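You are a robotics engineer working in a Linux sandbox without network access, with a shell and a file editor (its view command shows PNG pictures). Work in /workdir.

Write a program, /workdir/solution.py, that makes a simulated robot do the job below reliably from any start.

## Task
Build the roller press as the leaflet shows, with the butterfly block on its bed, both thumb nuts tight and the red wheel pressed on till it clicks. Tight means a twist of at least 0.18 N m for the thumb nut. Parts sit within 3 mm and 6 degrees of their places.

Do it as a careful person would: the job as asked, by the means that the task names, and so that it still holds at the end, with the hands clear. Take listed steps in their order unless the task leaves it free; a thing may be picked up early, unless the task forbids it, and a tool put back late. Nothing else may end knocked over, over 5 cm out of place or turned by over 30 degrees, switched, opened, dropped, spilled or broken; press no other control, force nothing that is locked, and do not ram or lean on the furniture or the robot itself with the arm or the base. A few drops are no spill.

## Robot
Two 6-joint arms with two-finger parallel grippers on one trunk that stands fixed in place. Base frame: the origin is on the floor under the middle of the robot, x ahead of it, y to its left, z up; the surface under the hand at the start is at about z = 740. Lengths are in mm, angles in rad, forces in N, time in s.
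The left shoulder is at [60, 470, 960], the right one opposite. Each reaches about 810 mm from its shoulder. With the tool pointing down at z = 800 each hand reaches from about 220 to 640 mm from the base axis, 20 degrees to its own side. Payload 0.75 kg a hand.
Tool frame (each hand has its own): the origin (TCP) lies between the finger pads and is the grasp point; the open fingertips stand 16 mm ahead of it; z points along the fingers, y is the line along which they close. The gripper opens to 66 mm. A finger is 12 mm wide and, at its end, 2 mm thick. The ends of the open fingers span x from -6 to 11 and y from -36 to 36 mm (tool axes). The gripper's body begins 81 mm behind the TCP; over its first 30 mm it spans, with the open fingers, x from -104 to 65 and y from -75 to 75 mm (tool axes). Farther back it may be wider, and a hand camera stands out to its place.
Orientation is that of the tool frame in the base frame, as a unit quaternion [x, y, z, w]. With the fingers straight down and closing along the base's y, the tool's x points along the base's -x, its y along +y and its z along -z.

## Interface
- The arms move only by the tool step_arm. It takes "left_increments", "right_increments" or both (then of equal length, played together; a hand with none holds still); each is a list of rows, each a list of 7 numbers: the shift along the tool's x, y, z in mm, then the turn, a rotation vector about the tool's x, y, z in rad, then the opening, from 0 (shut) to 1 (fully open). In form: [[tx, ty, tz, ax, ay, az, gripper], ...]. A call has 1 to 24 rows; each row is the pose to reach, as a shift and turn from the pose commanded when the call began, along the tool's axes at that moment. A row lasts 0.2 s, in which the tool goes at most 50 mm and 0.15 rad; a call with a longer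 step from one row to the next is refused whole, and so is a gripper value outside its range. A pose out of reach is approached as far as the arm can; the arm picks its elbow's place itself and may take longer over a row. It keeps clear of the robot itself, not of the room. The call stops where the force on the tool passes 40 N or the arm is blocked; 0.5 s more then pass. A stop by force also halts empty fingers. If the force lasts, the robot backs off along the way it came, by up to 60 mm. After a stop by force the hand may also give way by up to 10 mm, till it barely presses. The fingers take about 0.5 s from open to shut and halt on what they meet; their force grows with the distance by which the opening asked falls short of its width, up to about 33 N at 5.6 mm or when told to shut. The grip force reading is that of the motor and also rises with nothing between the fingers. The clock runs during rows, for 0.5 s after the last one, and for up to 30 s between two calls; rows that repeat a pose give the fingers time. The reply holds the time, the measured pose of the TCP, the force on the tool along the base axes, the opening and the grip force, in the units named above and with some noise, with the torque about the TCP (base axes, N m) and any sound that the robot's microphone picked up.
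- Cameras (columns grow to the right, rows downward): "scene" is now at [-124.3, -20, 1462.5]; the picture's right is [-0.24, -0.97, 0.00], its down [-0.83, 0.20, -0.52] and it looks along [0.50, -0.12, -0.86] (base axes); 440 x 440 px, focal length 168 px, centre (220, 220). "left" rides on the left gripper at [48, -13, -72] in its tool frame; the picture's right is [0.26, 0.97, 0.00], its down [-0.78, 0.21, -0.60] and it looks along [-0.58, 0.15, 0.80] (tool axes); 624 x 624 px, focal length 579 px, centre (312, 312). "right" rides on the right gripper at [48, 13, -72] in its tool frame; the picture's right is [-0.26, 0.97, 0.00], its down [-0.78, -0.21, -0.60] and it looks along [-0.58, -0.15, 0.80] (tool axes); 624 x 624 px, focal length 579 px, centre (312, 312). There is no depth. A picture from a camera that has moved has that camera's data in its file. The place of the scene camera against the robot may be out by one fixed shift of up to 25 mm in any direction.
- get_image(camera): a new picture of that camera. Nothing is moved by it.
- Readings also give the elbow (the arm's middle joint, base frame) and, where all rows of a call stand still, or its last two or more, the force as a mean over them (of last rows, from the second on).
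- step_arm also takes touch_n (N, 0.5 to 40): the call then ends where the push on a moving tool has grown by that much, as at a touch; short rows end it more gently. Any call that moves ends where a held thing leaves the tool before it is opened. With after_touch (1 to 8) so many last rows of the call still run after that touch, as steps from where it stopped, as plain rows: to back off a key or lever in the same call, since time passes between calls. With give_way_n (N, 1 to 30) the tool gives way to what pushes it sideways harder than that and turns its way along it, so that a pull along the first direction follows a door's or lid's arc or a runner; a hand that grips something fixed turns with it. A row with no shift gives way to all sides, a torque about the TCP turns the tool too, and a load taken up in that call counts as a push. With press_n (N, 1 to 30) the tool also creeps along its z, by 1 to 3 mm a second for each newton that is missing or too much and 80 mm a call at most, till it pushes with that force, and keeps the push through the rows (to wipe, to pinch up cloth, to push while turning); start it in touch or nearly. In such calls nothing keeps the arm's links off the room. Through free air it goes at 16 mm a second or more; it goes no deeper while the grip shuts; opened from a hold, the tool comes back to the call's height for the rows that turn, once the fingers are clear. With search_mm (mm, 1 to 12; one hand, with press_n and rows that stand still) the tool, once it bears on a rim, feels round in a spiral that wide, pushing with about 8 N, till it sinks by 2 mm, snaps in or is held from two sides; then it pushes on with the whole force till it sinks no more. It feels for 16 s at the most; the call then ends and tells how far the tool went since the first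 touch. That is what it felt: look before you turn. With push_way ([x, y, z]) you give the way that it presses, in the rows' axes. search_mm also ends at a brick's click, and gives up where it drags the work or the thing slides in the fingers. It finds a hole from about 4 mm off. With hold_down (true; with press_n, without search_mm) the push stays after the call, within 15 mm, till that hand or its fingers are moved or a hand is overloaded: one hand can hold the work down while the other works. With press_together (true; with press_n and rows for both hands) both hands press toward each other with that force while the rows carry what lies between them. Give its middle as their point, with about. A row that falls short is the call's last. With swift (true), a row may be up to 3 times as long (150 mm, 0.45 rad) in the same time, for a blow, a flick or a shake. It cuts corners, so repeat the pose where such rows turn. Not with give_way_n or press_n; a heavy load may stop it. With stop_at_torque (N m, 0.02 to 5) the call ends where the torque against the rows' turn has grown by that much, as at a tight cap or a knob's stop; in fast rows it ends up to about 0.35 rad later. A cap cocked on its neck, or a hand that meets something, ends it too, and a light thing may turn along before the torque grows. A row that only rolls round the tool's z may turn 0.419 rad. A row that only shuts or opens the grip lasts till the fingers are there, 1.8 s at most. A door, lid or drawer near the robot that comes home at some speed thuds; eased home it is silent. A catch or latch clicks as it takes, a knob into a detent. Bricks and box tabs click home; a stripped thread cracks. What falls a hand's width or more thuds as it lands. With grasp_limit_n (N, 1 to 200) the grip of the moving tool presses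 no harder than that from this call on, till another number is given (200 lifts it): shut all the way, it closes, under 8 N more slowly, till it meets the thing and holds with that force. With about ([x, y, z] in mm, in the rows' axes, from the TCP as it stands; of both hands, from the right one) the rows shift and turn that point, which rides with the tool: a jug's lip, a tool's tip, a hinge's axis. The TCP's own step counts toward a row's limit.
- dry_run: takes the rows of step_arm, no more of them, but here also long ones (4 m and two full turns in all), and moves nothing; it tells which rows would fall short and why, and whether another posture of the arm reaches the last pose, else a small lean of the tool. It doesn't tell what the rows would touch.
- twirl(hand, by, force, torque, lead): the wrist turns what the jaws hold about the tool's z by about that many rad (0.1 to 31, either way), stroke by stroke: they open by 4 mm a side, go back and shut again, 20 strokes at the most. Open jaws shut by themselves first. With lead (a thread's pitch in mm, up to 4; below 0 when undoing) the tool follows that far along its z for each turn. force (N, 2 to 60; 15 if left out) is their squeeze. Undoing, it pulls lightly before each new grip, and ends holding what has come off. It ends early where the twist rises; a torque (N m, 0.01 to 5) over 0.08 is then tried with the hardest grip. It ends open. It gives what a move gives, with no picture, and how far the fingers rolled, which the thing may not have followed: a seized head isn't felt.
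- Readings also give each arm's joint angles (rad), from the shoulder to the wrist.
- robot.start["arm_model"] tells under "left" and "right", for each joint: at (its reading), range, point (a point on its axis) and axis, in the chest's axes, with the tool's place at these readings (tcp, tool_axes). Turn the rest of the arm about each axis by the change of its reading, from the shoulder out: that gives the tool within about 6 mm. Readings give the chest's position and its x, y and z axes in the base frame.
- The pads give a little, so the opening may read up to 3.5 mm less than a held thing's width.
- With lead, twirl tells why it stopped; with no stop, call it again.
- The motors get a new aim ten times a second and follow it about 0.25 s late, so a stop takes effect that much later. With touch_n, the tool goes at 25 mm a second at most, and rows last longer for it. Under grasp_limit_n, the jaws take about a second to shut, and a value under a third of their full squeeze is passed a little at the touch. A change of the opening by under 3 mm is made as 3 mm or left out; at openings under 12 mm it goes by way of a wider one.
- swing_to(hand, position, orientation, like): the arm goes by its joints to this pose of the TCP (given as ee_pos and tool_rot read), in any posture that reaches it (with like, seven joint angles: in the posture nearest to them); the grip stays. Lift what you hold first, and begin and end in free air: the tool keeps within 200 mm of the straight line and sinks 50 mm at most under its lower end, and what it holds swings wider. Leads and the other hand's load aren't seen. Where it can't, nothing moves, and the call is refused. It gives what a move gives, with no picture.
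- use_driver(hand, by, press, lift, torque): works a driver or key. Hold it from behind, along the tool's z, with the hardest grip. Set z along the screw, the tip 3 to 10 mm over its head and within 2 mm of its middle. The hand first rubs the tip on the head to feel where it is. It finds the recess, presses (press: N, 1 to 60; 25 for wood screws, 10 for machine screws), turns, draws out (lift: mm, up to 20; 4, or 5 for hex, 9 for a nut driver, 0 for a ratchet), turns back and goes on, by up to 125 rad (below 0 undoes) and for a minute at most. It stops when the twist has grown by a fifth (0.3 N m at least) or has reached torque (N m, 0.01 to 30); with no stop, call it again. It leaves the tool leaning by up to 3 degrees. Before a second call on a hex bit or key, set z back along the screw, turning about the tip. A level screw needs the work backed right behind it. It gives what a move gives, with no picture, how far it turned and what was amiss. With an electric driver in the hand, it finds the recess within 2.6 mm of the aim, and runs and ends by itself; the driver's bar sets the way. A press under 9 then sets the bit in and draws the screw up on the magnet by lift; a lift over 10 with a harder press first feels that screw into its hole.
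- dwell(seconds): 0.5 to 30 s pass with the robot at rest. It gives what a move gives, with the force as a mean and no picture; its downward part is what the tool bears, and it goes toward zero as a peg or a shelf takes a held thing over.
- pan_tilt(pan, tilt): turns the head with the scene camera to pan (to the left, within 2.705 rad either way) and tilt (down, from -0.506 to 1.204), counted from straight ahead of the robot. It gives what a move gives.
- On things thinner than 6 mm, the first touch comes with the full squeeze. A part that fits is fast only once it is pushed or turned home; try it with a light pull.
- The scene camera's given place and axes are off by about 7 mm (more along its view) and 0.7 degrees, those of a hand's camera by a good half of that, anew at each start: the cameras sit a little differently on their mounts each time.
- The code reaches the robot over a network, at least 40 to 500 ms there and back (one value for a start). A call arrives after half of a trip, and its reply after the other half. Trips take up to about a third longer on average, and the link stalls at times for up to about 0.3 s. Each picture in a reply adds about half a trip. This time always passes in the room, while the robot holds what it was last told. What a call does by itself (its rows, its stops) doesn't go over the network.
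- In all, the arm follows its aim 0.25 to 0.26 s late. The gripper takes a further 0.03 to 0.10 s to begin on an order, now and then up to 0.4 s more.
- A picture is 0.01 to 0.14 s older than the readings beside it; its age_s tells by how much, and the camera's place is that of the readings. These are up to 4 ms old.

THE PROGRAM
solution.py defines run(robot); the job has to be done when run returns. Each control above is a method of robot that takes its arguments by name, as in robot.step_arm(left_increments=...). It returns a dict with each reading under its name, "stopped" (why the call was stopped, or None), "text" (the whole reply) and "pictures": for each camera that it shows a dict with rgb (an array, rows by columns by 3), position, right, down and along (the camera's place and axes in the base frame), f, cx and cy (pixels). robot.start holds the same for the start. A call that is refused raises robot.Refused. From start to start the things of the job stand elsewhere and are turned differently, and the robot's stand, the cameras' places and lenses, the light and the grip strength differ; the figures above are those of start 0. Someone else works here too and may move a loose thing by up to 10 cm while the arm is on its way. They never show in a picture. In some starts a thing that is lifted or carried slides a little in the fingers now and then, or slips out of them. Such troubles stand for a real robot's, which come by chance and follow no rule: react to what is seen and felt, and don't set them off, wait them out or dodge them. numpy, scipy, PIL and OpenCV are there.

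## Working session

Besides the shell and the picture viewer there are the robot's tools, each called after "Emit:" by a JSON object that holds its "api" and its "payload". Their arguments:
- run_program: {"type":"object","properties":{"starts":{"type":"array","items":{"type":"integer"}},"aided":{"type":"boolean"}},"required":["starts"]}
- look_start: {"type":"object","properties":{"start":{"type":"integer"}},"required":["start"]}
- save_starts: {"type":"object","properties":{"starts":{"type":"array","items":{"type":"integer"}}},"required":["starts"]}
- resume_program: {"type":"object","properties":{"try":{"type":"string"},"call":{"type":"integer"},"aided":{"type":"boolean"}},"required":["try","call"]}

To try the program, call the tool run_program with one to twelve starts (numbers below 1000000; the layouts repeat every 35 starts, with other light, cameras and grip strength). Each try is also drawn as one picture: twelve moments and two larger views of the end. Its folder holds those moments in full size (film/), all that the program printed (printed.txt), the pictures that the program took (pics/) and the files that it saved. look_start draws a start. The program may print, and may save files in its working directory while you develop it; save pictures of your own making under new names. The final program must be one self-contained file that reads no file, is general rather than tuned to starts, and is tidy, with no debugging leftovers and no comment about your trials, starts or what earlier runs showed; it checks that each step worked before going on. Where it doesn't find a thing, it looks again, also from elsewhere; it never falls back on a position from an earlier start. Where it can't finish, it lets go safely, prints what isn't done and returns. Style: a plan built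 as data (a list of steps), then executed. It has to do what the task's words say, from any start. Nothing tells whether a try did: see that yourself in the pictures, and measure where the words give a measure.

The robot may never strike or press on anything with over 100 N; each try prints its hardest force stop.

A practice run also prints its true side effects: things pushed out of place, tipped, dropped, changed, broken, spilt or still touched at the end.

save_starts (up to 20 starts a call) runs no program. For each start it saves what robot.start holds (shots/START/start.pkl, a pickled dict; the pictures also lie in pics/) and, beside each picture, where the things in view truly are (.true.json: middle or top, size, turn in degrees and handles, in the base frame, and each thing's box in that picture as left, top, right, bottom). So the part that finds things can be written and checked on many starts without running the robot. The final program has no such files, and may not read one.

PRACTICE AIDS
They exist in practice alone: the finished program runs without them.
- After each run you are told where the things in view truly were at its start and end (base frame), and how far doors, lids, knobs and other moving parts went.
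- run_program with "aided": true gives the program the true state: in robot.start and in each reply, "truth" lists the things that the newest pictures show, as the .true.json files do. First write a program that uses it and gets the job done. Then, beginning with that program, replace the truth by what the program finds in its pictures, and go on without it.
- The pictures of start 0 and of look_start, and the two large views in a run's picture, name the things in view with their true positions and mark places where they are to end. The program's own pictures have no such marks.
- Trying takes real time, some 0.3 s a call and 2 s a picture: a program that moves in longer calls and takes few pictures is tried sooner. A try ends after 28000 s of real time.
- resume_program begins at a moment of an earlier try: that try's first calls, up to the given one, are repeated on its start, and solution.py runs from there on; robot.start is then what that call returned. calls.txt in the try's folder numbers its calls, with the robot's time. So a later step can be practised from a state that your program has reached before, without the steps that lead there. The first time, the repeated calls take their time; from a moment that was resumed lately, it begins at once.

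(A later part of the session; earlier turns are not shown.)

```bash
cd /workdir/dev; cat sight.py world.py
```

```text
from parts import *
from belief import *


def ramp(x, none, full):
    return np.clip((x - none) / (full - none), 0, 1)


PAINTS = {
    "green": lambda r, b, v: ramp(r, -0.08, -0.25) * ramp(b, 0.25, 0.1),
    "teal": lambda r, b, v: ramp(r, -0.15, -0.4) * ramp(b, -0.3, -0.15) * ramp(b, 0.45, 0.3),
    "gold": lambda r, b, v: np.maximum(ramp(b, -0.35, -0.6) * ramp(r, 0.8, 0.55), 0.7 * ramp(v, 1.3, 1.5)),
    "blue": lambda r, b, v: ramp(b, 0.1, 0.25) * ramp(r, -0.05, -0.2),
    "red": lambda r, b, v: ramp(r, 0.35, 0.6),
    "warm": lambda r, b, v: ramp(r - b, 0, 0.15) * ramp(r, -0.2, -0.1),
    "white": lambda r, b, v: ramp(v, 0.25, 0.55) * ramp(abs(r - b - 0.2), 0.6, 0.3) * ramp(r, -0.2, -0.1),
    "paper": lambda r, b, v: ramp(v, 0.6, 1.1) * ramp(abs(r - b - 0.1), 0.35, 0.15),
    "steel": lambda r, b, v: ramp(np.hypot(r, b), 0.5, 0.25),
    "grey": lambda r, b, v: ramp(r - b, 0.24, 0.12) * ramp(v, 0.3, 0.55) * ramp(r, -0.3, -0.15),
    "dark": lambda r, b, v: ramp(v, 0.95, 0.65) * ramp(np.hypot(r, b), 0.45, 0.25),
    "black": lambda r, b, v: ramp(v, 0.7, 0.45) * ramp(np.hypot(r, b), 0.5, 0.3),
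}


class Picture:
    """One picture, and the fitting of shapes to its edges. Poses here are in the camera's frame."""

    def __init__(self, data, eye, covers):
        self.rgb, self.eye, self.q, self.covers = data["rgb"], eye, eye.q, covers
        self.f, self.centre = data["f"], np.array([data["cx"], data["cy"]]) - 0.5
        self.size = np.array(self.rgb.shape[1::-1])
        self.tones = cv2.GaussianBlur(16 * np.sqrt(self.rgb.astype(np.float32) + 8), (0, 0), 0.7)
        self._maps = {}

    def pose(self):
        return self.eye.camera(self.q)

    def pixels(self, points):
        return points[..., :2] / np.maximum(points[..., 2:], 1) * self.f + self.centre

    def paint(self, name):
        """How well each pixel matches a paint."""
        if name not in self._maps:
            red, green, blue = cv2.GaussianBlur(self.rgb.astype(np.float32) + 6, (0, 0), 1).transpose(2, 0, 1)
            self._maps[name] = PAINTS[name](np.log(red / green), np.log(blue / green), green / np.percentile(green, 70))
        return self._maps[name]

    def slopes(self):
        """How clearly an edge runs across each of eight directions at each pixel."""
        if "slopes" not in self._maps:
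            gx, gy = cv2.Sobel(self.tones, -1, 1, 0) / 8, cv2.Sobel(self.tones, -1, 0, 1) / 8
            xx, xy, yy = (cv2.GaussianBlur((a * b).sum(2), (0, 0), 0.8) for a, b in ((gx, gx), (gx, gy), (gy, gy)))
            total = np.sqrt(xx + yy)
            sharp = np.maximum(total - 0.7 * cv2.GaussianBlur(total, (0, 0), 3) - 0.4, 0)
            clear = sharp / (sharp + 2)
            self._maps["slopes"] = [clear * ((xx * c * c + 2 * xy * c * s + yy * s * s) / (xx + yy + 1e-3)) ** 4
                                    for c, s in circle(1, n=16)[:8].astype(np.float32)]
        return self._maps["slopes"]

    def shows(self, points, blockers):
        """Which points lie within the picture with nothing in front of them."""
        u = self.pixels(points)
        clear = (points[:, 2] > 15) & (u > 3).all(1) & (u < self.size - 4).all(1)
        for solid, T, grow in blockers:
            middle = apply(T, solid.middle)
            along = np.clip(points @ middle / (points * points).sum(1), 0, 1)
            k = np.flatnonzero(clear & (np.linalg.norm(along[:, None] * points - middle, axis=1) < solid.radius + grow))
            if len(k):
                back = inv(T)
                clear[k] = ~solid.hides(back[:3, 3], apply(back, points[k]), grow)
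        return clear

    def edge_lines(self, shape, T, blockers, most=400):
        """For the edge points in view: pixel, normal, weight, and how the pose moves them along the normal."""
        k, outline = shape.edges_from(inv(T)[:3, 3])
        total = len(k)
        keep = np.flatnonzero(self.shows(apply(T, shape.points[k]), blockers))
        share = len(keep) / max(total, 1)
        keep = keep[np.unique(np.linspace(0, len(keep) - 1, min(most, len(keep))).astype(int))]
        k, P = k[keep], apply(T, shape.points[k[keep]])
        u = self.pixels(P)
        t = unit(self.pixels(P + 0.05 * shape.along[k] @ T[:3, :3].T) - u + 1e-12)
        n = np.c_[-t[:, 1], t[:, 0]]
        g = self.f / P[:, 2:] * np.c_[n, -(n * P[:, :2]).sum(1) / P[:, 2]] @ T[:3, :3]
        J = np.c_[g, np.cross(shape.points[k], g)]
        if shape.spin is not None:
            J[:, 3 + shape.spin] = 0
        return u, n, np.where(outline[keep], 1, 0.5), J, share

    def peaks(self, u, n, reach):
        """The sharpest edges that cross each normal within reach: their offsets and how clear they are."""
        s = np.arange(-reach - 3, reach + 3.1, 0.5)
        lines = u[:, None] + s[:, None] * n[:, None]
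        across = []
        for side in (-2, -1, 0, 1, 2):
            at = (lines + side * (n[:, None, ::-1] * (1, -1))).astype(np.float32)
            across.append(cv2.remap(self.tones, at[..., 0], at[..., 1], cv2.INTER_LINEAR, borderMode=cv2.BORDER_REPLICATE))
        change = np.array(across)[:, :, 4:] - np.array(across)[:, :, :-4]
        slope = np.linalg.norm(change.mean(0), axis=2) / 2
        steady = 2 * slope / (np.linalg.norm(change, axis=3).mean(0) + 0.3)
        before, here, after = slope[:, 3:-5], slope[:, 4:-4], slope[:, 5:-3]
        sharp = np.maximum(here - 0.7 * np.minimum(slope[:, :-8], slope[:, 8:]), 0) * steady[:, 4:-4] ** 2
        clear = np.where((here >= before) & (here > after), sharp ** 2 / (sharp ** 2 + 6), 0)
        offset = s[6:-6] + 0.25 * (before - after) / np.minimum(before - 2 * here + after, -1e-6)
        best = np.argsort(-clear, axis=1)[:, :int(2 + reach / 3)]
        clear = np.take_along_axis(clear, best, 1)
        return np.where(clear > 0, np.take_along_axis(offset, best, 1), 0), clear

    def fit(self, shape, start, cov, blockers, guess=None):
        """The pose near start, within the doubt cov, at which the shape's edges lie best on the picture's."""
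        stiff, root = inv(cov), np.linalg.cholesky(cov)
        rng = np.random.default_rng(0)
        T = start if guess is None else guess
        for wide in (1, 0.25, 0, 0):
            u, n, weight, J, share = self.edge_lines(shape, T, blockers, 150 if wide else 400)
            if len(u) < 15:
                return None
            home = untwist(inv(T) @ start)
            blur = wide * np.percentile(np.linalg.norm(J @ root, axis=1), 80)
            if wide and blur < 0.6:
                continue
            offset, clear = self.peaks(u, n, min(int(2.5 * blur + 2.5), 60))
            worth = weight[:, None] * clear * min(1, 60 / weight.sum())
            tries = np.zeros((1, 6))
            if wide:
                tries = np.vstack([tries, wide * rng.normal(size=(500, 6)) * rng.uniform(0.3, 1.4, (500, 1)) @ root.T])
            for sigma, keep in zip(np.geomspace(max(blur / 2.5, 0.9), 0.7, 6), (40, 40, 20, 20, 10, 10)):
                miss = offset - (tries @ J.T)[..., None]
                near = worth * np.exp(-0.5 * np.minimum((miss / sigma) ** 2, 50))
                score = near.max(2).sum(1) - 0.25 * ((tries - home) @ stiff * (tries - home)).sum(1)
                top = np.argsort(-score)[:keep]
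                nearest = near[top].argmax(2)[..., None]
                w = np.take_along_axis(near[top], nearest, 2)[..., 0] / (0.7 * sigma) ** 2
                miss = np.take_along_axis(miss[top], nearest, 2)[..., 0]
                information = J.T * w[:, None] @ J
                pull = (w * miss) @ J
                step = np.linalg.solve(information + stiff, (pull + (home - tries[top]) @ stiff)[..., None])[..., 0]
                tries = tries[top] + step
            T = T @ twist(tries[0])
        moved = untwist(inv(start) @ T)
        hit = (clear * np.exp(-0.5 * (offset - J @ tries[0][:, None]) ** 2 / 0.9 ** 2)).max(1)
        overall, across = hit @ weight / weight.sum(), weight * (circle(1, n=12)[:6] @ n.T) ** 4
        edges = np.sqrt(overall * ((across @ hit + 4 * overall) / (across.sum(1) + 4)).min())
        return Fit(T, information[0], pull[0] + information[0] @ (moved - step[0]), edges,
                   self.paint_match(shape, T, blockers), share, moved @ stiff @ moved)

    def paint_match(self, shape, T, blockers):
        k = shape.spots_from(inv(T)[:3, 3])
        k = k[self.shows(apply(T, shape.spots[k]), blockers)]
        x, y = self.pixels(apply(T, shape.spots[k])).round().astype(int).T
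        shares = [(self.paint(name)[y, x][shape.paint[k] == name]) for name in set(shape.paint[k])]
        weights = [np.sqrt(len(share)) for share in shares]
        return np.average([share.mean() for share in shares], weights=weights) if shares else 0.5

    def scan(self, shape, poses, odds, count=5):
        """Slides the shape over the picture near each pose; gives the best few with their scores."""
        radius = shape.radius * self.f / apply(poses[0], shape.middle)[2]
        cell = max(1, round(2 ** (round(2 * np.log2(radius / 18)) / 2)))
        reach, names = int(0.8 * radius / cell) + 2, sorted(set(shape.paint) - {""})
        maps = self._coarse(cell, names)
        edges, spots = (np.array(k) for k in zip(*(shape.glance(eye) for eye in inv(poses)[:, :3, 3])))
        turned = lambda points: points @ poses[:, :3, :3].transpose(0, 2, 1) + poses[:, None, :3, 3]
        u = self.pixels(turned(shape.points[edges]))
        t = self.pixels(turned(shape.points[edges] + 0.1 * shape.along[edges])) - u
        layer = np.round(np.arctan2(t[..., 0], -t[..., 1]) / (np.pi / 8)).astype(int) % 8
        windows = np.lib.stride_tricks.sliding_window_view(maps, (2 * reach + 1,) * 2, axis=(1, 2))

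        def mean(layers, at):
            x, y = np.moveaxis(np.clip(((at + 0.5) // cell).astype(int) + 48 - reach, 0, windows.shape[1] - 1), -1, 0)
            return sum(windows[layers[:, i], y[:, i], x[:, i]] for i in range(layers.shape[1])) / layers.shape[1]

        paint = mean(8 + np.searchsorted(names, shape.paint[spots]), self.pixels(turned(shape.spots[spots])))
        scores = (mean(layer, u) * paint ** 2).reshape(len(poses), -1) * np.c_[odds]
        found = []
        for i in np.argsort(-scores.max(1))[:40]:
            y, x = np.divmod(scores[i].argmax(), 2 * reach + 1)
            depth = apply(poses[i], shape.middle)[2]
            T = shifted(poses[i], np.array([x - reach, y - reach, 0]) * cell * depth / self.f)
            if len(found) < count and all(shape_gap(shape, T, other) > 0.22 for _, other in found):
                found.append((scores[i].max(), T))
        return found

    def covered(self):
        """Where the robot fills the picture."""
        if "covered" not in self._maps:
            mask = np.zeros(self.rgb.shape[:2], np.uint8)
            for solid, T, _ in self.covers:
                for piece in solid.pieces:
                    points = apply(T, piece)
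                    if (points[:, 2] > 5).all():
                        cv2.fillConvexPoly(mask, cv2.convexHull(self.pixels(points).astype(np.int32)), 1)
            self._maps["covered"] = cv2.dilate(mask, np.ones((9, 9))) > 0
        return self._maps["covered"]

    def _coarse(self, cell, names):
        layers = []
        for name in [*range(8), *names]:
            if (name, cell) not in self._maps:
                painted = isinstance(name, str)
                fine = self.paint(name) if painted else cv2.dilate(self.slopes()[name], np.ones((cell | 1, cell | 1)))
                unseen = 0.6 if painted else 0.15
                fine = np.where(self.covered(), np.float32(unseen), fine)
                small = cv2.resize(fine, None, fx=1 / cell, fy=1 / cell, interpolation=cv2.INTER_AREA)
                self._maps[name, cell] = np.pad(cv2.GaussianBlur(small, (0, 0), 0.8), 48, constant_values=unseen)
            layers.append(self._maps[name, cell])
        return np.array(layers)

    def blobs(self, name, radius, wanted):
        """The middles of patches of a paint, of about this radius in pixels."""
        paint = cv2.resize(self.paint(name) * ~self.covered(), None, fx=0.25, fy=0.25, interpolation=cv2.INTER_AREA)
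        busy = cv2.resize(np.max(self.slopes(), axis=0), paint.shape[::-1], interpolation=cv2.INTER_AREA)
        full = cv2.GaussianBlur(paint, (0, 0), radius / 10)
        heat = full * cv2.GaussianBlur(busy * cv2.dilate(paint, np.ones((3, 3))), (0, 0), radius / 7) * (full > 0.2)
        while heat.max() > 0.004:
            y, x = np.unravel_index(heat.argmax(), heat.shape)
            cv2.circle(heat, (int(x), int(y)), int(radius / 4) + 1, 0, -1)
            ray = np.r_[(np.array([x, y]) * 4 + 1.5 - self.centre) / self.f, 1]
            if wanted(ray):
                yield ray


def shape_gap(shape, A, B):
    """How unlike two poses of a shape are, in radii."""
    step = untwist(inv(A) @ B)
    turn = np.linalg.norm(step[3:])
    if shape.spin is not None:
        turn = np.linalg.norm(A[:3, shape.spin] - B[:3, shape.spin])
    return turn + np.linalg.norm(apply(A, shape.middle) - apply(B, shape.middle)) / shape.radius


class Fit:
    """A pose fitted to a picture: how sure it is, and how well edges and paint bear it out."""

    def __init__(self, T, information, pull, edges, paint, share, surprise):
        self.T, self.information, self.pull = T, information, pull
        self.edges, self.paint, self.share, self.surprise = edges, paint, share, surprise
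        self.quality = edges * min(1, paint / 0.8)
        self.good = self.quality > 0.45 and surprise < 40
        self.verdict = self.quality - 0.4 if surprise < 40 else -0.3
from sight import *
from arm import *

TABLE = 740.0
FINGER = Solid(finger_pieces(), 2.5)
PALMS = {"left": Solid(palm_pieces(-1)), "right": Solid(palm_pieces(1)), "either": Solid(palm_pieces(-1, 1))}
FOREARM = Solid([prism(circle(38, n=8), 2, -20, 320)])
UPPER_ARM = Solid([np.vstack([box(-30, 30, -45, 45, 0, 10), box(-30, 90, -45, 45, 290, 335)])])


def hand_solids(tool, opening, name="either"):
    side = pose((0, opening / 2, 0))
    return [(FINGER, tool @ side), (FINGER, tool @ np.diag([1.0, -1, 1, 1]) @ side), (PALMS[name], tool)]


def arm_solids(arm, q=None):
    frames = arm.frames(arm.q if q is None else q)
    return hand_solids(frames[-1] @ arm.slack.value, arm.width, arm.name) + [(FOREARM, frames[2]), (UPPER_ARM, frames[1])]


def upright_cov(T, mm, degrees):
    """A doubt given along the room's axes, in the axes of the pose T."""
    A = adjoint(pose(R=T[:3, :3].T))
    return A @ np.diag(spread(mm, degrees) ** 2) @ A.T


class Thing:
    """A thing whose pose is known relative to what carries it: the table, a hand or the base."""

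    def __init__(self, kind, belief, T, cov):
        self.kind, self.shape, self.belief = kind, kind.shape, belief
        self.carrier, self.place = None, belief.add(T, cov)
        self.credit = 0.0

    def pose(self):
        return self.place.value if self.carrier is None else self.carrier.pose() @ self.place.value

    def middle(self):
        return apply(self.pose(), self.shape.middle)

    def doubt(self):
        J = np.zeros((6, len(self.belief.cov))) if self.carrier is None else self.carrier.doubt()
        J[:, self.place.at] += adjoint(self.pose())
        return J

    def relative(self, frame):
        """How this thing moves against another thing or a hand with each unknown, in its own axes."""
        return adjoint(inv(self.pose())) @ (self.doubt() - (0 if frame is None else frame.doubt()))

    def hand_to(self, carrier):
        T = self.pose()
        self.belief.rebase(self.place, self.relative(carrier))
        self.carrier, self.place.value = carrier, T if carrier is None else inv(carrier.pose()) @ T

    def turn(self, twin):
        """Counts the thing as turned in a way that leaves it looking the same."""
        J = np.zeros((6, len(self.belief.cov)))
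        J[:, self.place.at] = adjoint(inv(twin))
        self.belief.rebase(self.place, J)
        self.place.value = self.place.value @ twin

    def unsettle(self, mm, degrees):
        self.belief.loosen(self.place, upright_cov(self.pose(), mm, degrees))

    def pin(self, frame, local, sigma):
        """Takes in that the thing has this pose in the frame, give or take sigma along its own axes."""
        error = untwist(inv(self.pose()) @ (local if frame is None else frame.pose() @ local))
        self.belief.impose(self.relative(frame), error, sigma)

    def lay_flat(self):
        T = self.pose()
        level = pose((*T[:2, 3], TABLE + 2), rot("z", yaw_of(T)))
        self.pin(None, level, spread((1e3, 1e3, 0.3), (0.05, 0.05, 1e3)))


class World:
    """The things on the table, as the pictures show them."""

    def __init__(self, belief, arms):
        self.belief, self.arms, self.things = belief, arms, []

    def of(self, kind):
        """The things of a kind, the best attested first."""
        return sorted((thing for thing in self.things if thing.kind is kind), key=lambda thing: -thing.credit)[:kind.count]

    def real(self):
        return [thing for thing in self.things if thing in self.of(thing.kind)]

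    def picture(self, data, eye):
        back, covers = inv(eye.camera()), []
        for arm in self.arms:
            J = adjoint(inv(arm.tool())) @ (arm.doubt() - eye.camera_doubt(eye.q))
            unsure = min(np.sqrt(np.trace((J @ self.belief.cov @ J.T)[:3, :3])), 10)
            covers += [(solid, back @ T, 0.5 + unsure) for solid, T in arm_solids(arm)[:2 if arm is eye else 5]]
        return Picture(data, eye, covers)

    def blockers(self, picture, but=None):
        back = inv(picture.pose())
        others = [thing for thing in self.real() if thing is not but and thing.kind is not BOARD and thing.credit > 0.3]
        return picture.covers + [(thing.shape, back @ thing.pose(), 0.15) for thing in others]

    def sight_doubt(self, picture, thing):
        J = adjoint(inv(thing.pose())) @ (thing.doubt() - picture.eye.camera_doubt(picture.q))
        return J, J @ self.belief.cov @ J.T

    def fit(self, picture, thing, more=0):
        cov = self.sight_doubt(picture, thing)[1] + 3 * self.floor(picture, thing) + more
        return picture.fit(thing.shape, inv(picture.pose()) @ thing.pose(), cov, self.blockers(picture, thing))

    def learn(self, picture, thing, fit):
        J = self.sight_doubt(picture, thing)[0]
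        trusted = thing.kind is BASE or thing.credit > 0.55 and not thing.kind.fixed
        self.belief.measure(J, fit.pull, fit.information, self.floor(picture, thing), None if trusted else thing.place)

    def floor(self, picture, thing):
        """How finely a pose can be told from a picture at best."""
        ray = apply(inv(thing.pose()), picture.pose()[:3, 3]) - thing.shape.middle
        mm = 0.25 * np.linalg.norm(ray) / picture.f + 2 * thing.kind.fixed
        cov = np.diag(spread(mm, 0.05 + 30 * mm / thing.shape.radius) ** 2)
        cov[:3, :3] += np.outer(ray, ray) * (0.15 / thing.shape.radius) ** 2
        A = adjoint(pose(thing.shape.middle))
        return A @ cov @ A.T

    def match(self, picture, thing):
        """Fits a thing to a picture, and learns from the fit if it is a good one."""
        fit = self.fit(picture, thing)
        if fit and fit.share > 0.35 and (fit.quality < 0.65 or fit.surprise > 25):
            wide = self.fit(picture, thing, upright_cov(thing.pose(), 6, 4))
            if wide and wide.verdict > max(fit.verdict + 0.12, 0.15):
                thing.unsettle(6, 4)
                fit = wide
        if fit and fit.good:
            self.learn(picture, thing, fit)
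        return fit

    def match_fingers(self, picture):
        """Learns from the hand's own fingertips how its camera sits. False if they are not made out."""
        arm, floor = picture.eye, np.diag(spread(0.15, 0.2) ** 2)
        tips = Shape(mirrored([finger_pieces()[0] + (0, arm.width / 2, 0)], 1), ["black"], step=1)
        J = adjoint(inv(arm.tool())) @ (arm.doubt() - arm.camera_doubt(arm.q))
        cov, T = J @ self.belief.cov @ J.T + floor, inv(arm.lens.value)
        fits = [picture.fit(tips, T, cov, [], shifted(T, by)) for by in [(0, 0, 0), *4 * np.eye(3), *-4 * np.eye(3)]]
        fit = max(filter(None, fits), key=lambda fit: fit.edges, default=None)
        if fit is None or fit.edges < 0.6:
            return False
        self.belief.measure(J, fit.pull, fit.information, floor)
        return True

    def review(self, picture):
        """Checks the loose things against a picture and forgets those that have gone."""
        for thing in sorted(self.things, key=lambda thing: -thing.credit * thing.shape.radius):
            if thing.carrier is None:
                fit = self.match(picture, thing)
                if fit and fit.share > 0.6 and fit.quality < 0.7 and thing.kind.rocks:
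                    fit = self.challenge(picture, thing, fit)
                if fit and fit.share > 0.35:
                    thing.credit = min(thing.credit + fit.share * fit.verdict, 1)
                if thing.credit < 0:
                    self.things.remove(thing)

    def middle(self):
        """The middle of the work area, between the two boards."""
        marks = [board.middle()[:2] - (0, np.copysign(280, board.middle()[1])) for board in self.of(BOARD)]
        marks = marks or [base.middle()[:2] for base in self.of(BASE)] or [self.arms[0].shoulder[:2, 3] * (1, 0) + (400, 0)]
        return np.mean(marks, axis=0)

    def on_table(self, point):
        behind = [apply(inv(leaflet.pose()), point) for leaflet in self.of(LEAFLET)]
        return 200 < point[0] < 950 and abs(point[1]) < 750 and not any(x > -10 and abs(y) < 220 for x, y, _ in behind)

    def search(self, picture, kind, tries=8):
        """Looks all over a picture for things of a kind that are not known yet."""
        C, blockers = picture.pose(), self.blockers(picture)

        def wanted(ray):
            point = meets(C, ray, kind.height)
            return self.on_table(point) and picture.shows(apply(inv(C), [point]), [(solid, T, 2) for solid, T, _ in blockers])[0]

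        reach = np.linalg.norm(meets(C, np.array([0, 0, 1]), kind.height) - C[:3, 3])
        rays = itertools.islice(picture.blobs(kind.paint, kind.girth * picture.f / reach, wanted), tries)
        for fit in contenders(picture, kind, rays, blockers):
            if fit.share > 0.45 and fit.quality > 0.5 and self.on_table(apply(C @ fit.T, kind.shape.middle)):
                self.adopt(picture, kind, fit)

    def challenge(self, picture, thing, fit):
        """Tries whether a loose thing lies in quite another way than was thought; gives the better fit."""
        ray = apply(inv(picture.pose()) @ thing.pose(), thing.kind.patch)
        for rival in contenders(picture, thing.kind, [ray / ray[2]], self.blockers(picture, thing))[:1]:
            unlike = min(shape_gap(thing.shape, rival.T @ twin, fit.T) for twin in thing.kind.twins) > 0.22
            if unlike and rival.quality > max(fit.quality + 0.05, 0.5):
                self.settle(picture, thing, rival)
                return rival
        return fit

    def settle(self, picture, thing, fit):
        """Forgets where a thing was, and takes it to rest on the table as the fit has it."""
        T = picture.pose() @ fit.T
        rest = shifted(T, (0, 0, TABLE + thing.kind.rise(T) - apply(T, thing.shape.middle)[2]))
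        thing.carrier, thing.place.value = None, rest
        self.belief.loosen(thing.place, upright_cov(T, (60, 60, 5), 20), keep=0)
        fit.pull = fit.information @ untwist(inv(rest) @ T)
        thing.credit = 0.0
        self.learn(picture, thing, fit)
        thing.credit = fit.share * fit.verdict

    def adopt(self, picture, kind, fit):
        """Takes a find for a thing, unless a better one fills that space."""
        T, credit = picture.pose() @ fit.T, fit.share * fit.verdict
        rivals = [thing for thing in self.things if thing.kind.fixed == kind.fixed and clash(thing, kind, T)]
        if any(thing.credit >= credit for thing in rivals):
            return
        thing = Thing(kind, self.belief, T, np.zeros(6))
        self.settle(picture, thing, fit)
        self.things = [other for other in self.things if other not in rivals] + [thing]


def meets(camera, ray, height):
    """Where a camera's ray comes down to a height over the table."""
    way = camera[:3, :3] @ ray
    return camera[:3, 3] + way * (TABLE + height - camera[2, 3]) / min(way[2], -0.05)


def contenders(picture, kind, rays, blockers):
    """The fits of a kind that rests on the table near these rays, the best first."""
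    C, shape, guesses, fits = picture.pose(), kind.shape, [], []
    for ray in rays:
        patches = [apply(T, kind.patch) for T in kind.stances]
        poses = inv(C) @ [shifted(T, meets(C, ray, patch[2]) - patch) for T, patch in zip(kind.stances, patches)]
        guesses += picture.scan(shape, poses, [1 if T[2, 2] > 0.8 else 0.85 for T in kind.stances])
    guesses = [T for score, T in sorted(guesses, key=lambda guess: -guess[0])[:4 + 3 * kind.count] if score > 0.12]
    guesses += [T @ pose(R=rot("z", 180)) for T in guesses[:2] if not (kind.same_turned or kind.fixed or kind is NUT)]
    for T in guesses:
        middle = apply(T, shape.middle)
        T = shifted(C @ T, meets(C, middle, kind.rise(C @ T)) - apply(C, middle))
        cov = upright_cov(T, 4 + shape.radius / 25, (8, 8, 8) if kind.rocks else (2.5, 2.5, 6))
        fits.append(picture.fit(shape, inv(C) @ T, cov, blockers))
    return sorted(filter(None, fits), key=lambda fit: -fit.share * fit.verdict)


def clash(thing, kind, T):
    """Whether a thing of this kind at T would stand in much the same place as the thing."""
    A = inv(thing.pose()) @ T
    if kind.fixed:
        return kind is thing.kind and np.linalg.norm(A[:2, 3]) < 260
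    inside = [(a.distance(apply(M, b.spots)) < 2).mean() for a, b, M in ((thing.shape, kind.shape, A), (kind.shape, thing.shape, inv(A)))]
    return max(inside) > 0.25
```

```bash
cd /workdir/dev; cat reach.py layout.py scout.py
```

```text
from world import *

SLAB = Solid([box(-400, 1400, -1200, 1200, TABLE - 200, TABLE)], 2000)
ROBOT_PLATE = Solid([box(-400, 188, -900, 900, 600, 850)], 25)
SHELF = Solid([box(0, 500, 0, 600, -100, 310)], 25)
HAND_OUTLINE = np.insert(np.vstack([*finger_pieces(), *palm_pieces(-1, 1)]), 3, 1, axis=1)
BACK_OFF = 45.0
HOVER = 14.0


class Room:
    """A set of obstacles."""

    def __init__(self, obstacles):
        self.obstacles = [(solid, T, inv(T)) for solid, T in obstacles]
        self.backs = np.array([back for _, _, back in self.obstacles])
        self.low, self.high = np.array([(solid.low, solid.high) for solid, _ in obstacles]).transpose(1, 0, 2)

    def gap(self, movers, limit):
        """How near the movers come to an obstacle, or limit if that is less."""
        for solid, T in movers:
            middle = (self.backs @ T @ np.append(solid.middle, 1))[:, :3]
            apart = np.linalg.norm(middle - middle.clip(self.low, self.high), axis=1) - solid.radius
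            for k in np.flatnonzero(apart < limit):
                other, _, back = self.obstacles[k]
                M = back @ T
                limit = other.nearest(apply(M, solid.probes), limit)
                limit = solid.nearest(apply(inv(M), other.probes), limit)
                if limit <= 0:
                    return 0.0
        return limit


def obstacles(world, *but):
    """The table, the robot's own plate, the shelf to the left of the table, and the things."""
    furniture = [(SLAB, np.eye(4)), (ROBOT_PLATE, np.eye(4)), (SHELF, pose((*world.middle() + (35, 465), TABLE)))]
    return furniture + [(thing.shape, thing.pose()) for thing in world.real() if thing not in but]


def strain(q):
    """How awkward postures are: stretched out, near a joint's end, or out of reach (inf)."""
    stretched = np.maximum(0.95 - q[..., 2], 0) / 0.25
    cramped = np.maximum(0.25 - np.minimum(q - LOWEST, HIGHEST - q), 0) / 0.12
    return np.where(q[..., 2] > 0.42, stretched ** 2 + (cramped ** 2).sum(-1), np.inf)


class Grasp:
    """Where the tool is in a thing's frame while it holds it."""

    def __init__(self, across, width, point, cost, flip, lean, on_axis):
        self.width, self.lean, self.cost = width, lean, cost + (lean / 35) ** 2
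        R = rot("z", 90 * (1 - across) + flip) @ DOWN
        dip = 5 * (abs(np.sin(np.radians(lean))) + np.cos(np.radians(lean)) - 1)
        self.T = pose(np.add(point, (0, 0, dip)), R @ rot("y", lean)) @ pose((0 if on_axis else -4.2, 0, -10))


@functools.cache
def grasps(kind):
    leans = [0] if kind is NUT else range(-140, 141, 10) if kind in (BEARING, PRESSER) else range(-70, 71, 10)
    return [Grasp(*pinch, flip, lean, kind is NUT) for pinch in kind.pinches for flip in (0, 180) for lean in leans]


class Berth:
    """A place at which a thing is taken up or put down, with the ways in which a hand can do so.

    The thing moves along way over the length of travel; the open hand moves along its fingers."""

    def __init__(self, kind, T, way, travel, room, spare):
        self.kind, self.T, self.room, self.spare = kind, T, room, spare
        self.way, self.travel = np.array(way, float), travel
        self.options = [(grasp, T @ twin @ grasp.T) for grasp in grasps(kind) for twin in kind.twins]
        self.index = np.repeat(np.arange(len(grasps(kind))), len(kind.twins))
        self.tools = np.array([tool for _, tool in self.options])
        self.stations = np.stack([self.tools @ pose((0, 0, -BACK_OFF)), self.tools, shifted(self.tools, self.way * travel)], 1)
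        self.crowding = np.where(self.tools[:, 2, 2] < -0.25, np.nan, np.inf)
        self.chosen = {}

    def twin(self, k):
        return self.kind.twins[k % len(self.kind.twins)]

    def opening(self, k):
        return min(self.options[k][0].width + self.spare, OPEN)

    def tightness(self, k):
        """The cost of the hand's coming close to other things with option k."""
        if np.isnan(self.crowding[k]):
            grasp, tool = self.options[k]
            sweep = [(tool @ pose((0, 0, -back)), self.opening(k)) for back in np.linspace(0, BACK_OFF, 4)]
            sweep += [(shifted(tool, self.way * up), grasp.width) for up in np.arange(self.travel, 0, -15)]
            gap = 6.0
            for T, opening in sweep:
                gap = gap and self.room.gap(hand_solids(T, opening), gap)
            self.crowding[k] = ((6 - gap) / 3) ** 2 if gap > 0.9 else np.inf
        return self.crowding[k]

    def strains(self, arm, frames=np.eye(4), wanted=True):
        """The arm's strain for each option that is wanted, with the berth put into each of the frames."""
        live = np.flatnonzero((self.crowding != np.inf) & wanted)
        tools = frames[..., None, None, :, :] @ self.stations[live]
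        q = arm.joints(tools, rough=True)
        costs = np.full(frames.shape[:-2] + (len(self.options),), np.inf)
        x, z = np.moveaxis(tools[..., 1:, [0, 2], :] @ HAND_OUTLINE.T, -2, 0)
        steady = (abs(q - q[..., 1:2, :]).max((-1, -2)) < 1) & ((x > ROBOT_PLATE.high[0]) | (z > ROBOT_PLATE.high[2])).all((-1, -2))
        costs[..., live] = np.where(steady, strain(q) @ (0.2, 0.4, 0.4), np.inf)
        return costs

    def best(self, arm):
        """For each grasp, the cheapest option and its cost."""
        if arm not in self.chosen:
            costs = self.strains(arm).reshape(-1, len(self.kind.twins))
            for g, row in enumerate(costs):
                least = np.inf
                for k in np.argsort(row):
                    row[k] = row[k] + self.tightness(g * len(row) + k) if row[k] < least - 0.3 else np.inf
                    least = min(least, row[k])
            self.chosen[arm] = np.arange(len(costs)) * costs.shape[1] + costs.argmin(1), costs.min(1)
        return self.chosen[arm]

    def costs_in(self, arms, frames, given):
        """The least cost in each of the frames, over the arms and over the grasps that have a cost given."""
        costs = []
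        for arm, prior in zip(arms, given):
            prior = (prior + np.array([grasp.cost for grasp in grasps(self.kind)]))[self.index]
            own = [self.tightness(k) if cost < prior.min() + 4 else np.inf for k, cost in enumerate(prior)] + prior
            costs.append((self.strains(arm, frames, own < own.min() + 4) + own).min(1))
        return np.min(costs, axis=0)

    def costs(self, arms):
        return [self.best(arm)[1] for arm in arms]


class Carry:
    """The easiest way for one of the arms to take a thing from one berth to another in one grip."""

    def __init__(self, thing, pick, place, arms):
        self.thing, self.pick, self.place = thing, pick, place
        own = [grasp.cost for grasp in grasps(thing.kind)]
        costs = np.add(pick.costs(arms), place.costs(arms)) + own
        a, g = np.unravel_index(costs.argmin(), costs.shape)
        self.cost, self.arm, self.grasp = costs[a, g], arms[a], grasps(thing.kind)[g]
        self.taking, self.putting = pick.best(self.arm)[0][g], place.best(self.arm)[0][g]


def movers(arm, q, held):
    """The parts of an arm that may meet something, with what it holds."""
    solids = arm_solids(arm, q)[:4]
    return solids + [(thing.shape, solids[2][1] @ thing.place.value) for thing in held]


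def route(arm, goal, room, held, margin=18.0):
    """A clear way to the goal, as three paths of joint angles: up and out, across, and in. None if there is none."""

    @functools.cache
    def clear(a, b, need):
        count = int(abs(np.subtract(b, a)) @ (600, 600, 450, 200, 250, 120) / 25) + 2
        stations = np.random.default_rng(0).permutation(np.linspace(a, b, count))
        return all(room.gap(movers(arm, q, held), need) >= need for q in stations)

    def open_path(path, need):
        return all(clear(tuple(a), tuple(b), need) for a, b in zip(path, path[1:]))

    def ways_out(q):
        T, gap = arm.tool(q), room.gap(movers(arm, q, held), margin)
        home = unit((arm.shoulder - T)[:3, 3] * (1, 1, 0))
        ways = [np.array([q])]
        for lean in (np.zeros(3), 0.55 * home, -T[:3, 2] / max(-T[2, 2], 0.5) * (1, 1, 0)):
            way = [q, *arm.joints(np.array([shifted(T, up * (lean + UP)) for up in range(30, 181, 30)]))]
            for n in range(1, len(way)):
                if not (abs(way[n] - way[n - 1]).max() < 0.5 and open_path(way[n - 1:n + 1], 0.6 * gap - 0.5)):
                    break
                ways.append(np.array(way[:n + 1]))
        return ways

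    legs = [(out, np.array([out[-1], *over, back[-1]]), back[::-1]) for out, back, over
            in itertools.product(ways_out(arm.q), ways_out(goal), ([], [parked(arm)]))]
    legs.sort(key=lambda paths: np.linalg.norm(np.diff(np.vstack(paths), axis=0)[:, :3], axis=1).sum())
    for need in (margin, margin / 2):
        for paths in legs:
            if all(clear(end, end, need) for end in map(tuple, paths[1])) and open_path(paths[1], need):
                return [path[1:] for path in paths]
    return None


def parked(arm):
    return arm.joints(pose((290, 0.9 * arm.shoulder[1, 3], 1020), DOWN))


def views(arm, focus, bearings, slopes, distances):
    """The joints and the camera poses at which an arm's camera looks at the focus."""
    ahead = np.degrees(np.arctan2(*(focus - arm.shoulder[:3, 3])[1::-1]))
    turns = Rotation.from_euler("ZY", [(ahead + b, s) for b in bearings for s in slopes], degrees=True).as_matrix()
    cameras = np.array([pose(focus - d * R[:, 0], R[:, [1, 2, 0]]) for R in turns for d in distances])
    q = arm.joints(cameras @ inv(arm.lens.value))
    easy = strain(q) < 3
    return q[easy], cameras[easy]
from reach import *

LIFT = 22.0
DETOUR = 9.0


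def pick_berth(world, thing, *gone):
    return Berth(thing.kind, thing.pose(), UP, LIFT, Room(obstacles(world, thing, *gone)), 10)


def place_berth(step, frame, room):
    way = frame[:3, :3] @ step.way
    return Berth(step.kind, shifted(frame @ step.place, way * step.short), way, step.travel + HOVER - step.short, room, 7)


def choose_site(world, steps):
    """The pose for the base, near the table's front edge, from which the arms can build with the least trouble."""
    base, (x, y) = world.of(BASE)[0], world.middle()
    here, gone = base.pose(), [base]
    ys, yaws = np.arange(-45, 86, 10) + y, np.arange(0, 360, 9)
    sites = np.array([pose((max(x - 140, 305), b, here[2, 3]), rot("z", yaw)) for b in ys for yaw in yaws])
    costs = abs((np.tile(yaws, len(ys)) - yaw_of(here) + 180) % 360 - 180) / 25 + 8 * sites[:, 0, 0] ** 2
    built = [(BASE.shape, np.eye(4)), (SLAB, pose((0, 0, -here[2, 3])))]
    for step in steps:
        place = place_berth(step, np.eye(4), Room(built))
        built.append((step.kind.shape, step.place))
        things = sorted(set(world.of(step.kind)) - set(gone), key=lambda thing: thing.middle()[0])[:1]
        detour = place.costs_in(world.arms, sites, (0, 0)) + DETOUR
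        direct = [place.costs_in(world.arms, sites, pick_berth(world, thing, *gone).costs(world.arms)) for thing in things]
        costs += np.min([detour, *direct], axis=0, initial=80)
        gone += things
    costs = uniform_filter(costs.reshape(len(ys), -1), 3, mode=("nearest", "wrap")).ravel()
    others = [thing for thing in world.real() if thing is not base]
    boards = Room([(thing.shape, thing.pose()) for thing in others])
    parts = Room([(thing.shape, thing.pose()) for thing in others if thing.kind is not BOARD])
    for site in sites[np.argsort(costs)]:
        if boards.gap([(BASE.shape, site)], 8) >= 8 and parts.gap([(BASE.shape, site)], 25) >= 25:
            return site
    return here


def free_spots(world, thing):
    """Points between the arms at which a thing can stand clear of the others, on the table or on a board."""
    x, y = world.middle()
    radius = np.linalg.norm((thing.shape.corners - thing.shape.middle)[:, :2], axis=1).max()
    others = [other for other in world.real() if other is not thing and other.kind is not BOARD]
    spots = np.array([(a, b, TABLE) for a in np.arange(max(x - 175, 240), 560, 20) for b in np.arange(-260, 261, 20)])
    clear = spots[:, 0] - radius / 2 > x - 190
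    for other in others:
        outline = ConvexHull(apply(other.pose(), other.shape.corners)[:, :2]).equations
        clear &= (spots[:, :2] @ outline[:, :2].T + outline[:, 2]).max(1) > radius + 16
    for board in world.of(BOARD):
        outside = (abs(apply(inv(board.pose()), spots)[:, :2]) - board.shape.high[:2]).max(1)
        clear &= abs(outside) > min(radius, 38) + 6
        spots[outside < 0, 2] += board.shape.high[2]
    return spots[clear]


def relay(world, thing, pick, place):
    """The first of two carries that bring a thing to its place by way of a spot on the table, and their joint cost."""
    kind = thing.kind
    standing = pose(-kind.shape.middle * (1, 1, 0) - (0, 0, kind.shape.low[2]))
    spot = Berth(kind, standing, UP, LIFT, Room([(SLAB, pose((0, 0, -TABLE)))]), 10)
    yaws = range(0, 360 // (1 + kind.same_turned), 20) if kind is not NUT else [0]
    frames = np.array([pose(point, rot("z", yaw)) for point in free_spots(world, thing) for yaw in yaws])
    room, best = Room(obstacles(world, thing)), (np.inf, None)
    if len(frames):
        costs = sum(spot.costs_in(world.arms, frames, berth.costs(world.arms)) for berth in (pick, place))
        for _ in range(12):
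            k = costs.argmin()
            if costs[k] >= best[0] - 0.5:
                break
            real = Berth(kind, frames[k] @ standing, UP, LIFT, room, 10)
            first, second = Carry(thing, pick, real, world.arms), Carry(thing, real, place, world.arms)
            best = min(best, (first.cost + second.cost, first), key=lambda choice: choice[0])
            costs += 3 * (np.linalg.norm(frames[:, :3, 3] - frames[k, :3, 3], axis=1) < 30)
    return best


def next_carry(world, things, place):
    """The carry with which one of the things is best begun on its way to a place; None if there is none."""
    direct = [Carry(thing, pick_berth(world, thing), place, world.arms) for thing in things]
    choices = [(carry.cost, carry) for carry in direct]
    if min(cost for cost, _ in choices) > DETOUR:
        relays = [relay(world, carry.thing, carry.pick, place) for carry in direct]
        choices += [(cost + DETOUR - 3, carry) for cost, carry in relays]
    cost, carry = min(choices, key=lambda choice: choice[0])
    return carry if cost < np.inf else None
from layout import *
from body import *


class Scout:
    """Takes the arms about safely and finds things with their cameras."""

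    def __init__(self, robot):
        self.robot, self.body = robot, Body(robot)
        self.world = World(self.body.belief, self.body.arms)
        self.head = Head(self.body.belief, robot.start)
        self.lenses = {arm: Picture(robot.start["pictures"][arm.name], arm, []) for arm in self.body.arms}

    def look(self, eye):
        return self.world.picture(self.robot.get_image(camera=eye.name)["pictures"][eye.name], eye)

    def held(self, arm):
        return [thing for thing in self.world.things if thing.carrier is arm]

    def room(self, arm, *but):
        return Room(obstacles(self.world, *self.held(arm), *but) + arm_solids(self.body.other(arm)))

    def travel(self, arm, q):
        """Takes an arm to a posture by a clear path. False if there is none."""
        paths = route(arm, q, self.room(arm), self.held(arm))
        for path, speed in zip(paths or (), (18, 32, 14)):
            if len(path):
                self.body.follow(arm, path, speed)
        return paths is not None

    def go(self, arm, q):
        """Takes an arm to a posture; the other arm makes way if need be."""
        other = self.body.other(arm)
        if np.isnan(q).any() or not (self.travel(arm, q) or self.travel(other, parked(other)) and self.travel(arm, q)):
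            raise Trouble(f"no clear path for the {arm.name} arm")

    def park(self, arm):
        if abs(arm.q - parked(arm)).max() > 0.1:
            self.go(arm, parked(arm))

    def sight(self, arm, camera, points, blockers):
        """Which points an arm's camera would show from a pose."""
        back = inv(camera)
        fingers = [(solid, T, 2) for solid, T in hand_solids(inv(arm.lens.value), arm.width)[:2]]
        return self.lenses[arm].shows(apply(back, points), fingers + [(solid, back @ T, 1) for solid, T in blockers])

    def visit(self, arm, choices, also=()):
        """Takes an arm to the first of some postures that is clear, also of the solids given. False if none is."""
        room = Room(obstacles(self.world, *self.held(arm)) + arm_solids(self.body.other(arm)) + list(also))
        for q in choices:
            if room.gap(movers(arm, q, self.held(arm)), 25) >= 25 and self.travel(arm, q):
                self.body.relax(arm)
                return True
        return False

    def face(self, arm, focus, subjects, also=(), bearings=range(-60, 61, 15), slopes=(25, 35, 45, 55), distances=(230, 280, 330, 390)):
        """Turns an arm's camera on the focus from where it best shows the subjects' edges near there."""
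        q, cameras = views(arm, focus, bearings, slopes, distances)
        standing = [(thing.shape, thing.pose()) for thing in self.world.real() if thing.carrier not in self.body.arms]
        blockers = [(shape, T) for shape, T in standing if np.linalg.norm(apply(T, shape.middle) - focus) < 200] + list(also)
        worth = np.array([1 / np.linalg.norm(camera[:3, 3] - focus) for camera in cameras]) * np.exp(-0.3 * abs(q - arm.q).max(1))
        for shape, T in subjects:
            points = apply(T, shape.probes)
            points = points[np.argsort(np.linalg.norm(points - focus, axis=1))[:300]][::4]
            others = [(solid, P) for solid, P in blockers if not np.allclose(P, T)]
            worth *= [self.sight(arm, camera, points, others).mean() + 0.02 for camera in cameras]
        return self.visit(arm, q[np.argsort(-worth)], also)

    def study(self, eye, kinds=PARTS):
        """Takes a picture, checks the known things against it and seeks those that are missing."""
        picture = self.look(eye)
        self.world.review(picture)
        for kind in kinds:
            if sum(thing.credit > 0.6 for thing in self.world.of(kind)) < kind.count:
                self.world.search(picture, kind)

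    def get_bearings(self):
        """Finds the base and its surroundings, and learns from it how the arms and cameras truly sit."""
        for arm in self.body.arms:
            self.body.regain(arm)
            self.body.follow(arm, [parked(arm)])
            self.world.match_fingers(self.look(arm))
        self.study(self.head, (LEAFLET, BASE, BOARD))
        base = self.find(BASE)
        base.lay_flat()
        for arm in self.body.arms:
            for bearing in (-35, 0, 35):
                if self.face(arm, base.middle(), [(base.shape, base.pose())], bearings=(bearing - 10, bearing, bearing + 10),
                             slopes=(40, 50, 60), distances=(300, 360)):
                    self.study(arm, (BOARD,))
            self.park(arm)

    def sweep(self, kinds, done, near=None, most=24):
        """Looks over the table from one place after another, first near a point if given, till done() holds."""
        x, y = self.world.middle()
        grid = np.array([(a, b, TABLE + 15) for a in np.arange(x - 170, x + 330, 40) for b in np.arange(y - 520, y + 460, 40)])
        grid = grid[[self.world.on_table(point) for point in grid]]
        need = np.where(grid[:, 0] < x + 160, 1, 0.3)
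        if near is not None:
            need = 0.02 * need + np.exp(-(np.linalg.norm(grid - near, axis=1) / 90) ** 2)
        options = []
        for arm in self.body.arms:
            for focus in grid[::5]:
                for q, camera in zip(*views(arm, focus, (-30, 0, 30), (50, 65), (320,))):
                    close = np.linalg.norm(grid - camera[:3, 3], axis=1) < 430
                    options.append((arm, q, close & self.sight(arm, camera, grid, [])))
        for _ in range(most):
            if done():
                return True
            options.sort(key=lambda option: -(option[2] @ need) * np.exp(-0.15 * abs(option[1] - option[0].q).max()))
            while options and not self.visit(options[0][0], [options[0][1]]):
                options.pop(0)
            if options:
                arm, _, shown = options.pop(0)
                need[shown] *= 0.3
                self.study(arm, kinds)
        return done()

    def loose(self, kind, credit=0.25):
        return [thing for thing in self.world.of(kind) if thing.carrier is None and thing.credit > credit]

    def find(self, kind, near=None):
        """A loose thing of a kind; if none is known, it is looked for."""
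        if not self.loose(kind) and not self.sweep([kind], lambda: self.loose(kind), near):
            raise Trouble(f"no {kind.name} is to be seen")
        return self.loose(kind)[0]

    def survey(self):
        kinds = (*PARTS, BOARD)
        self.sweep(kinds, lambda: all(len(self.loose(kind, 0.4)) == kind.count for kind in kinds), most=20)
```

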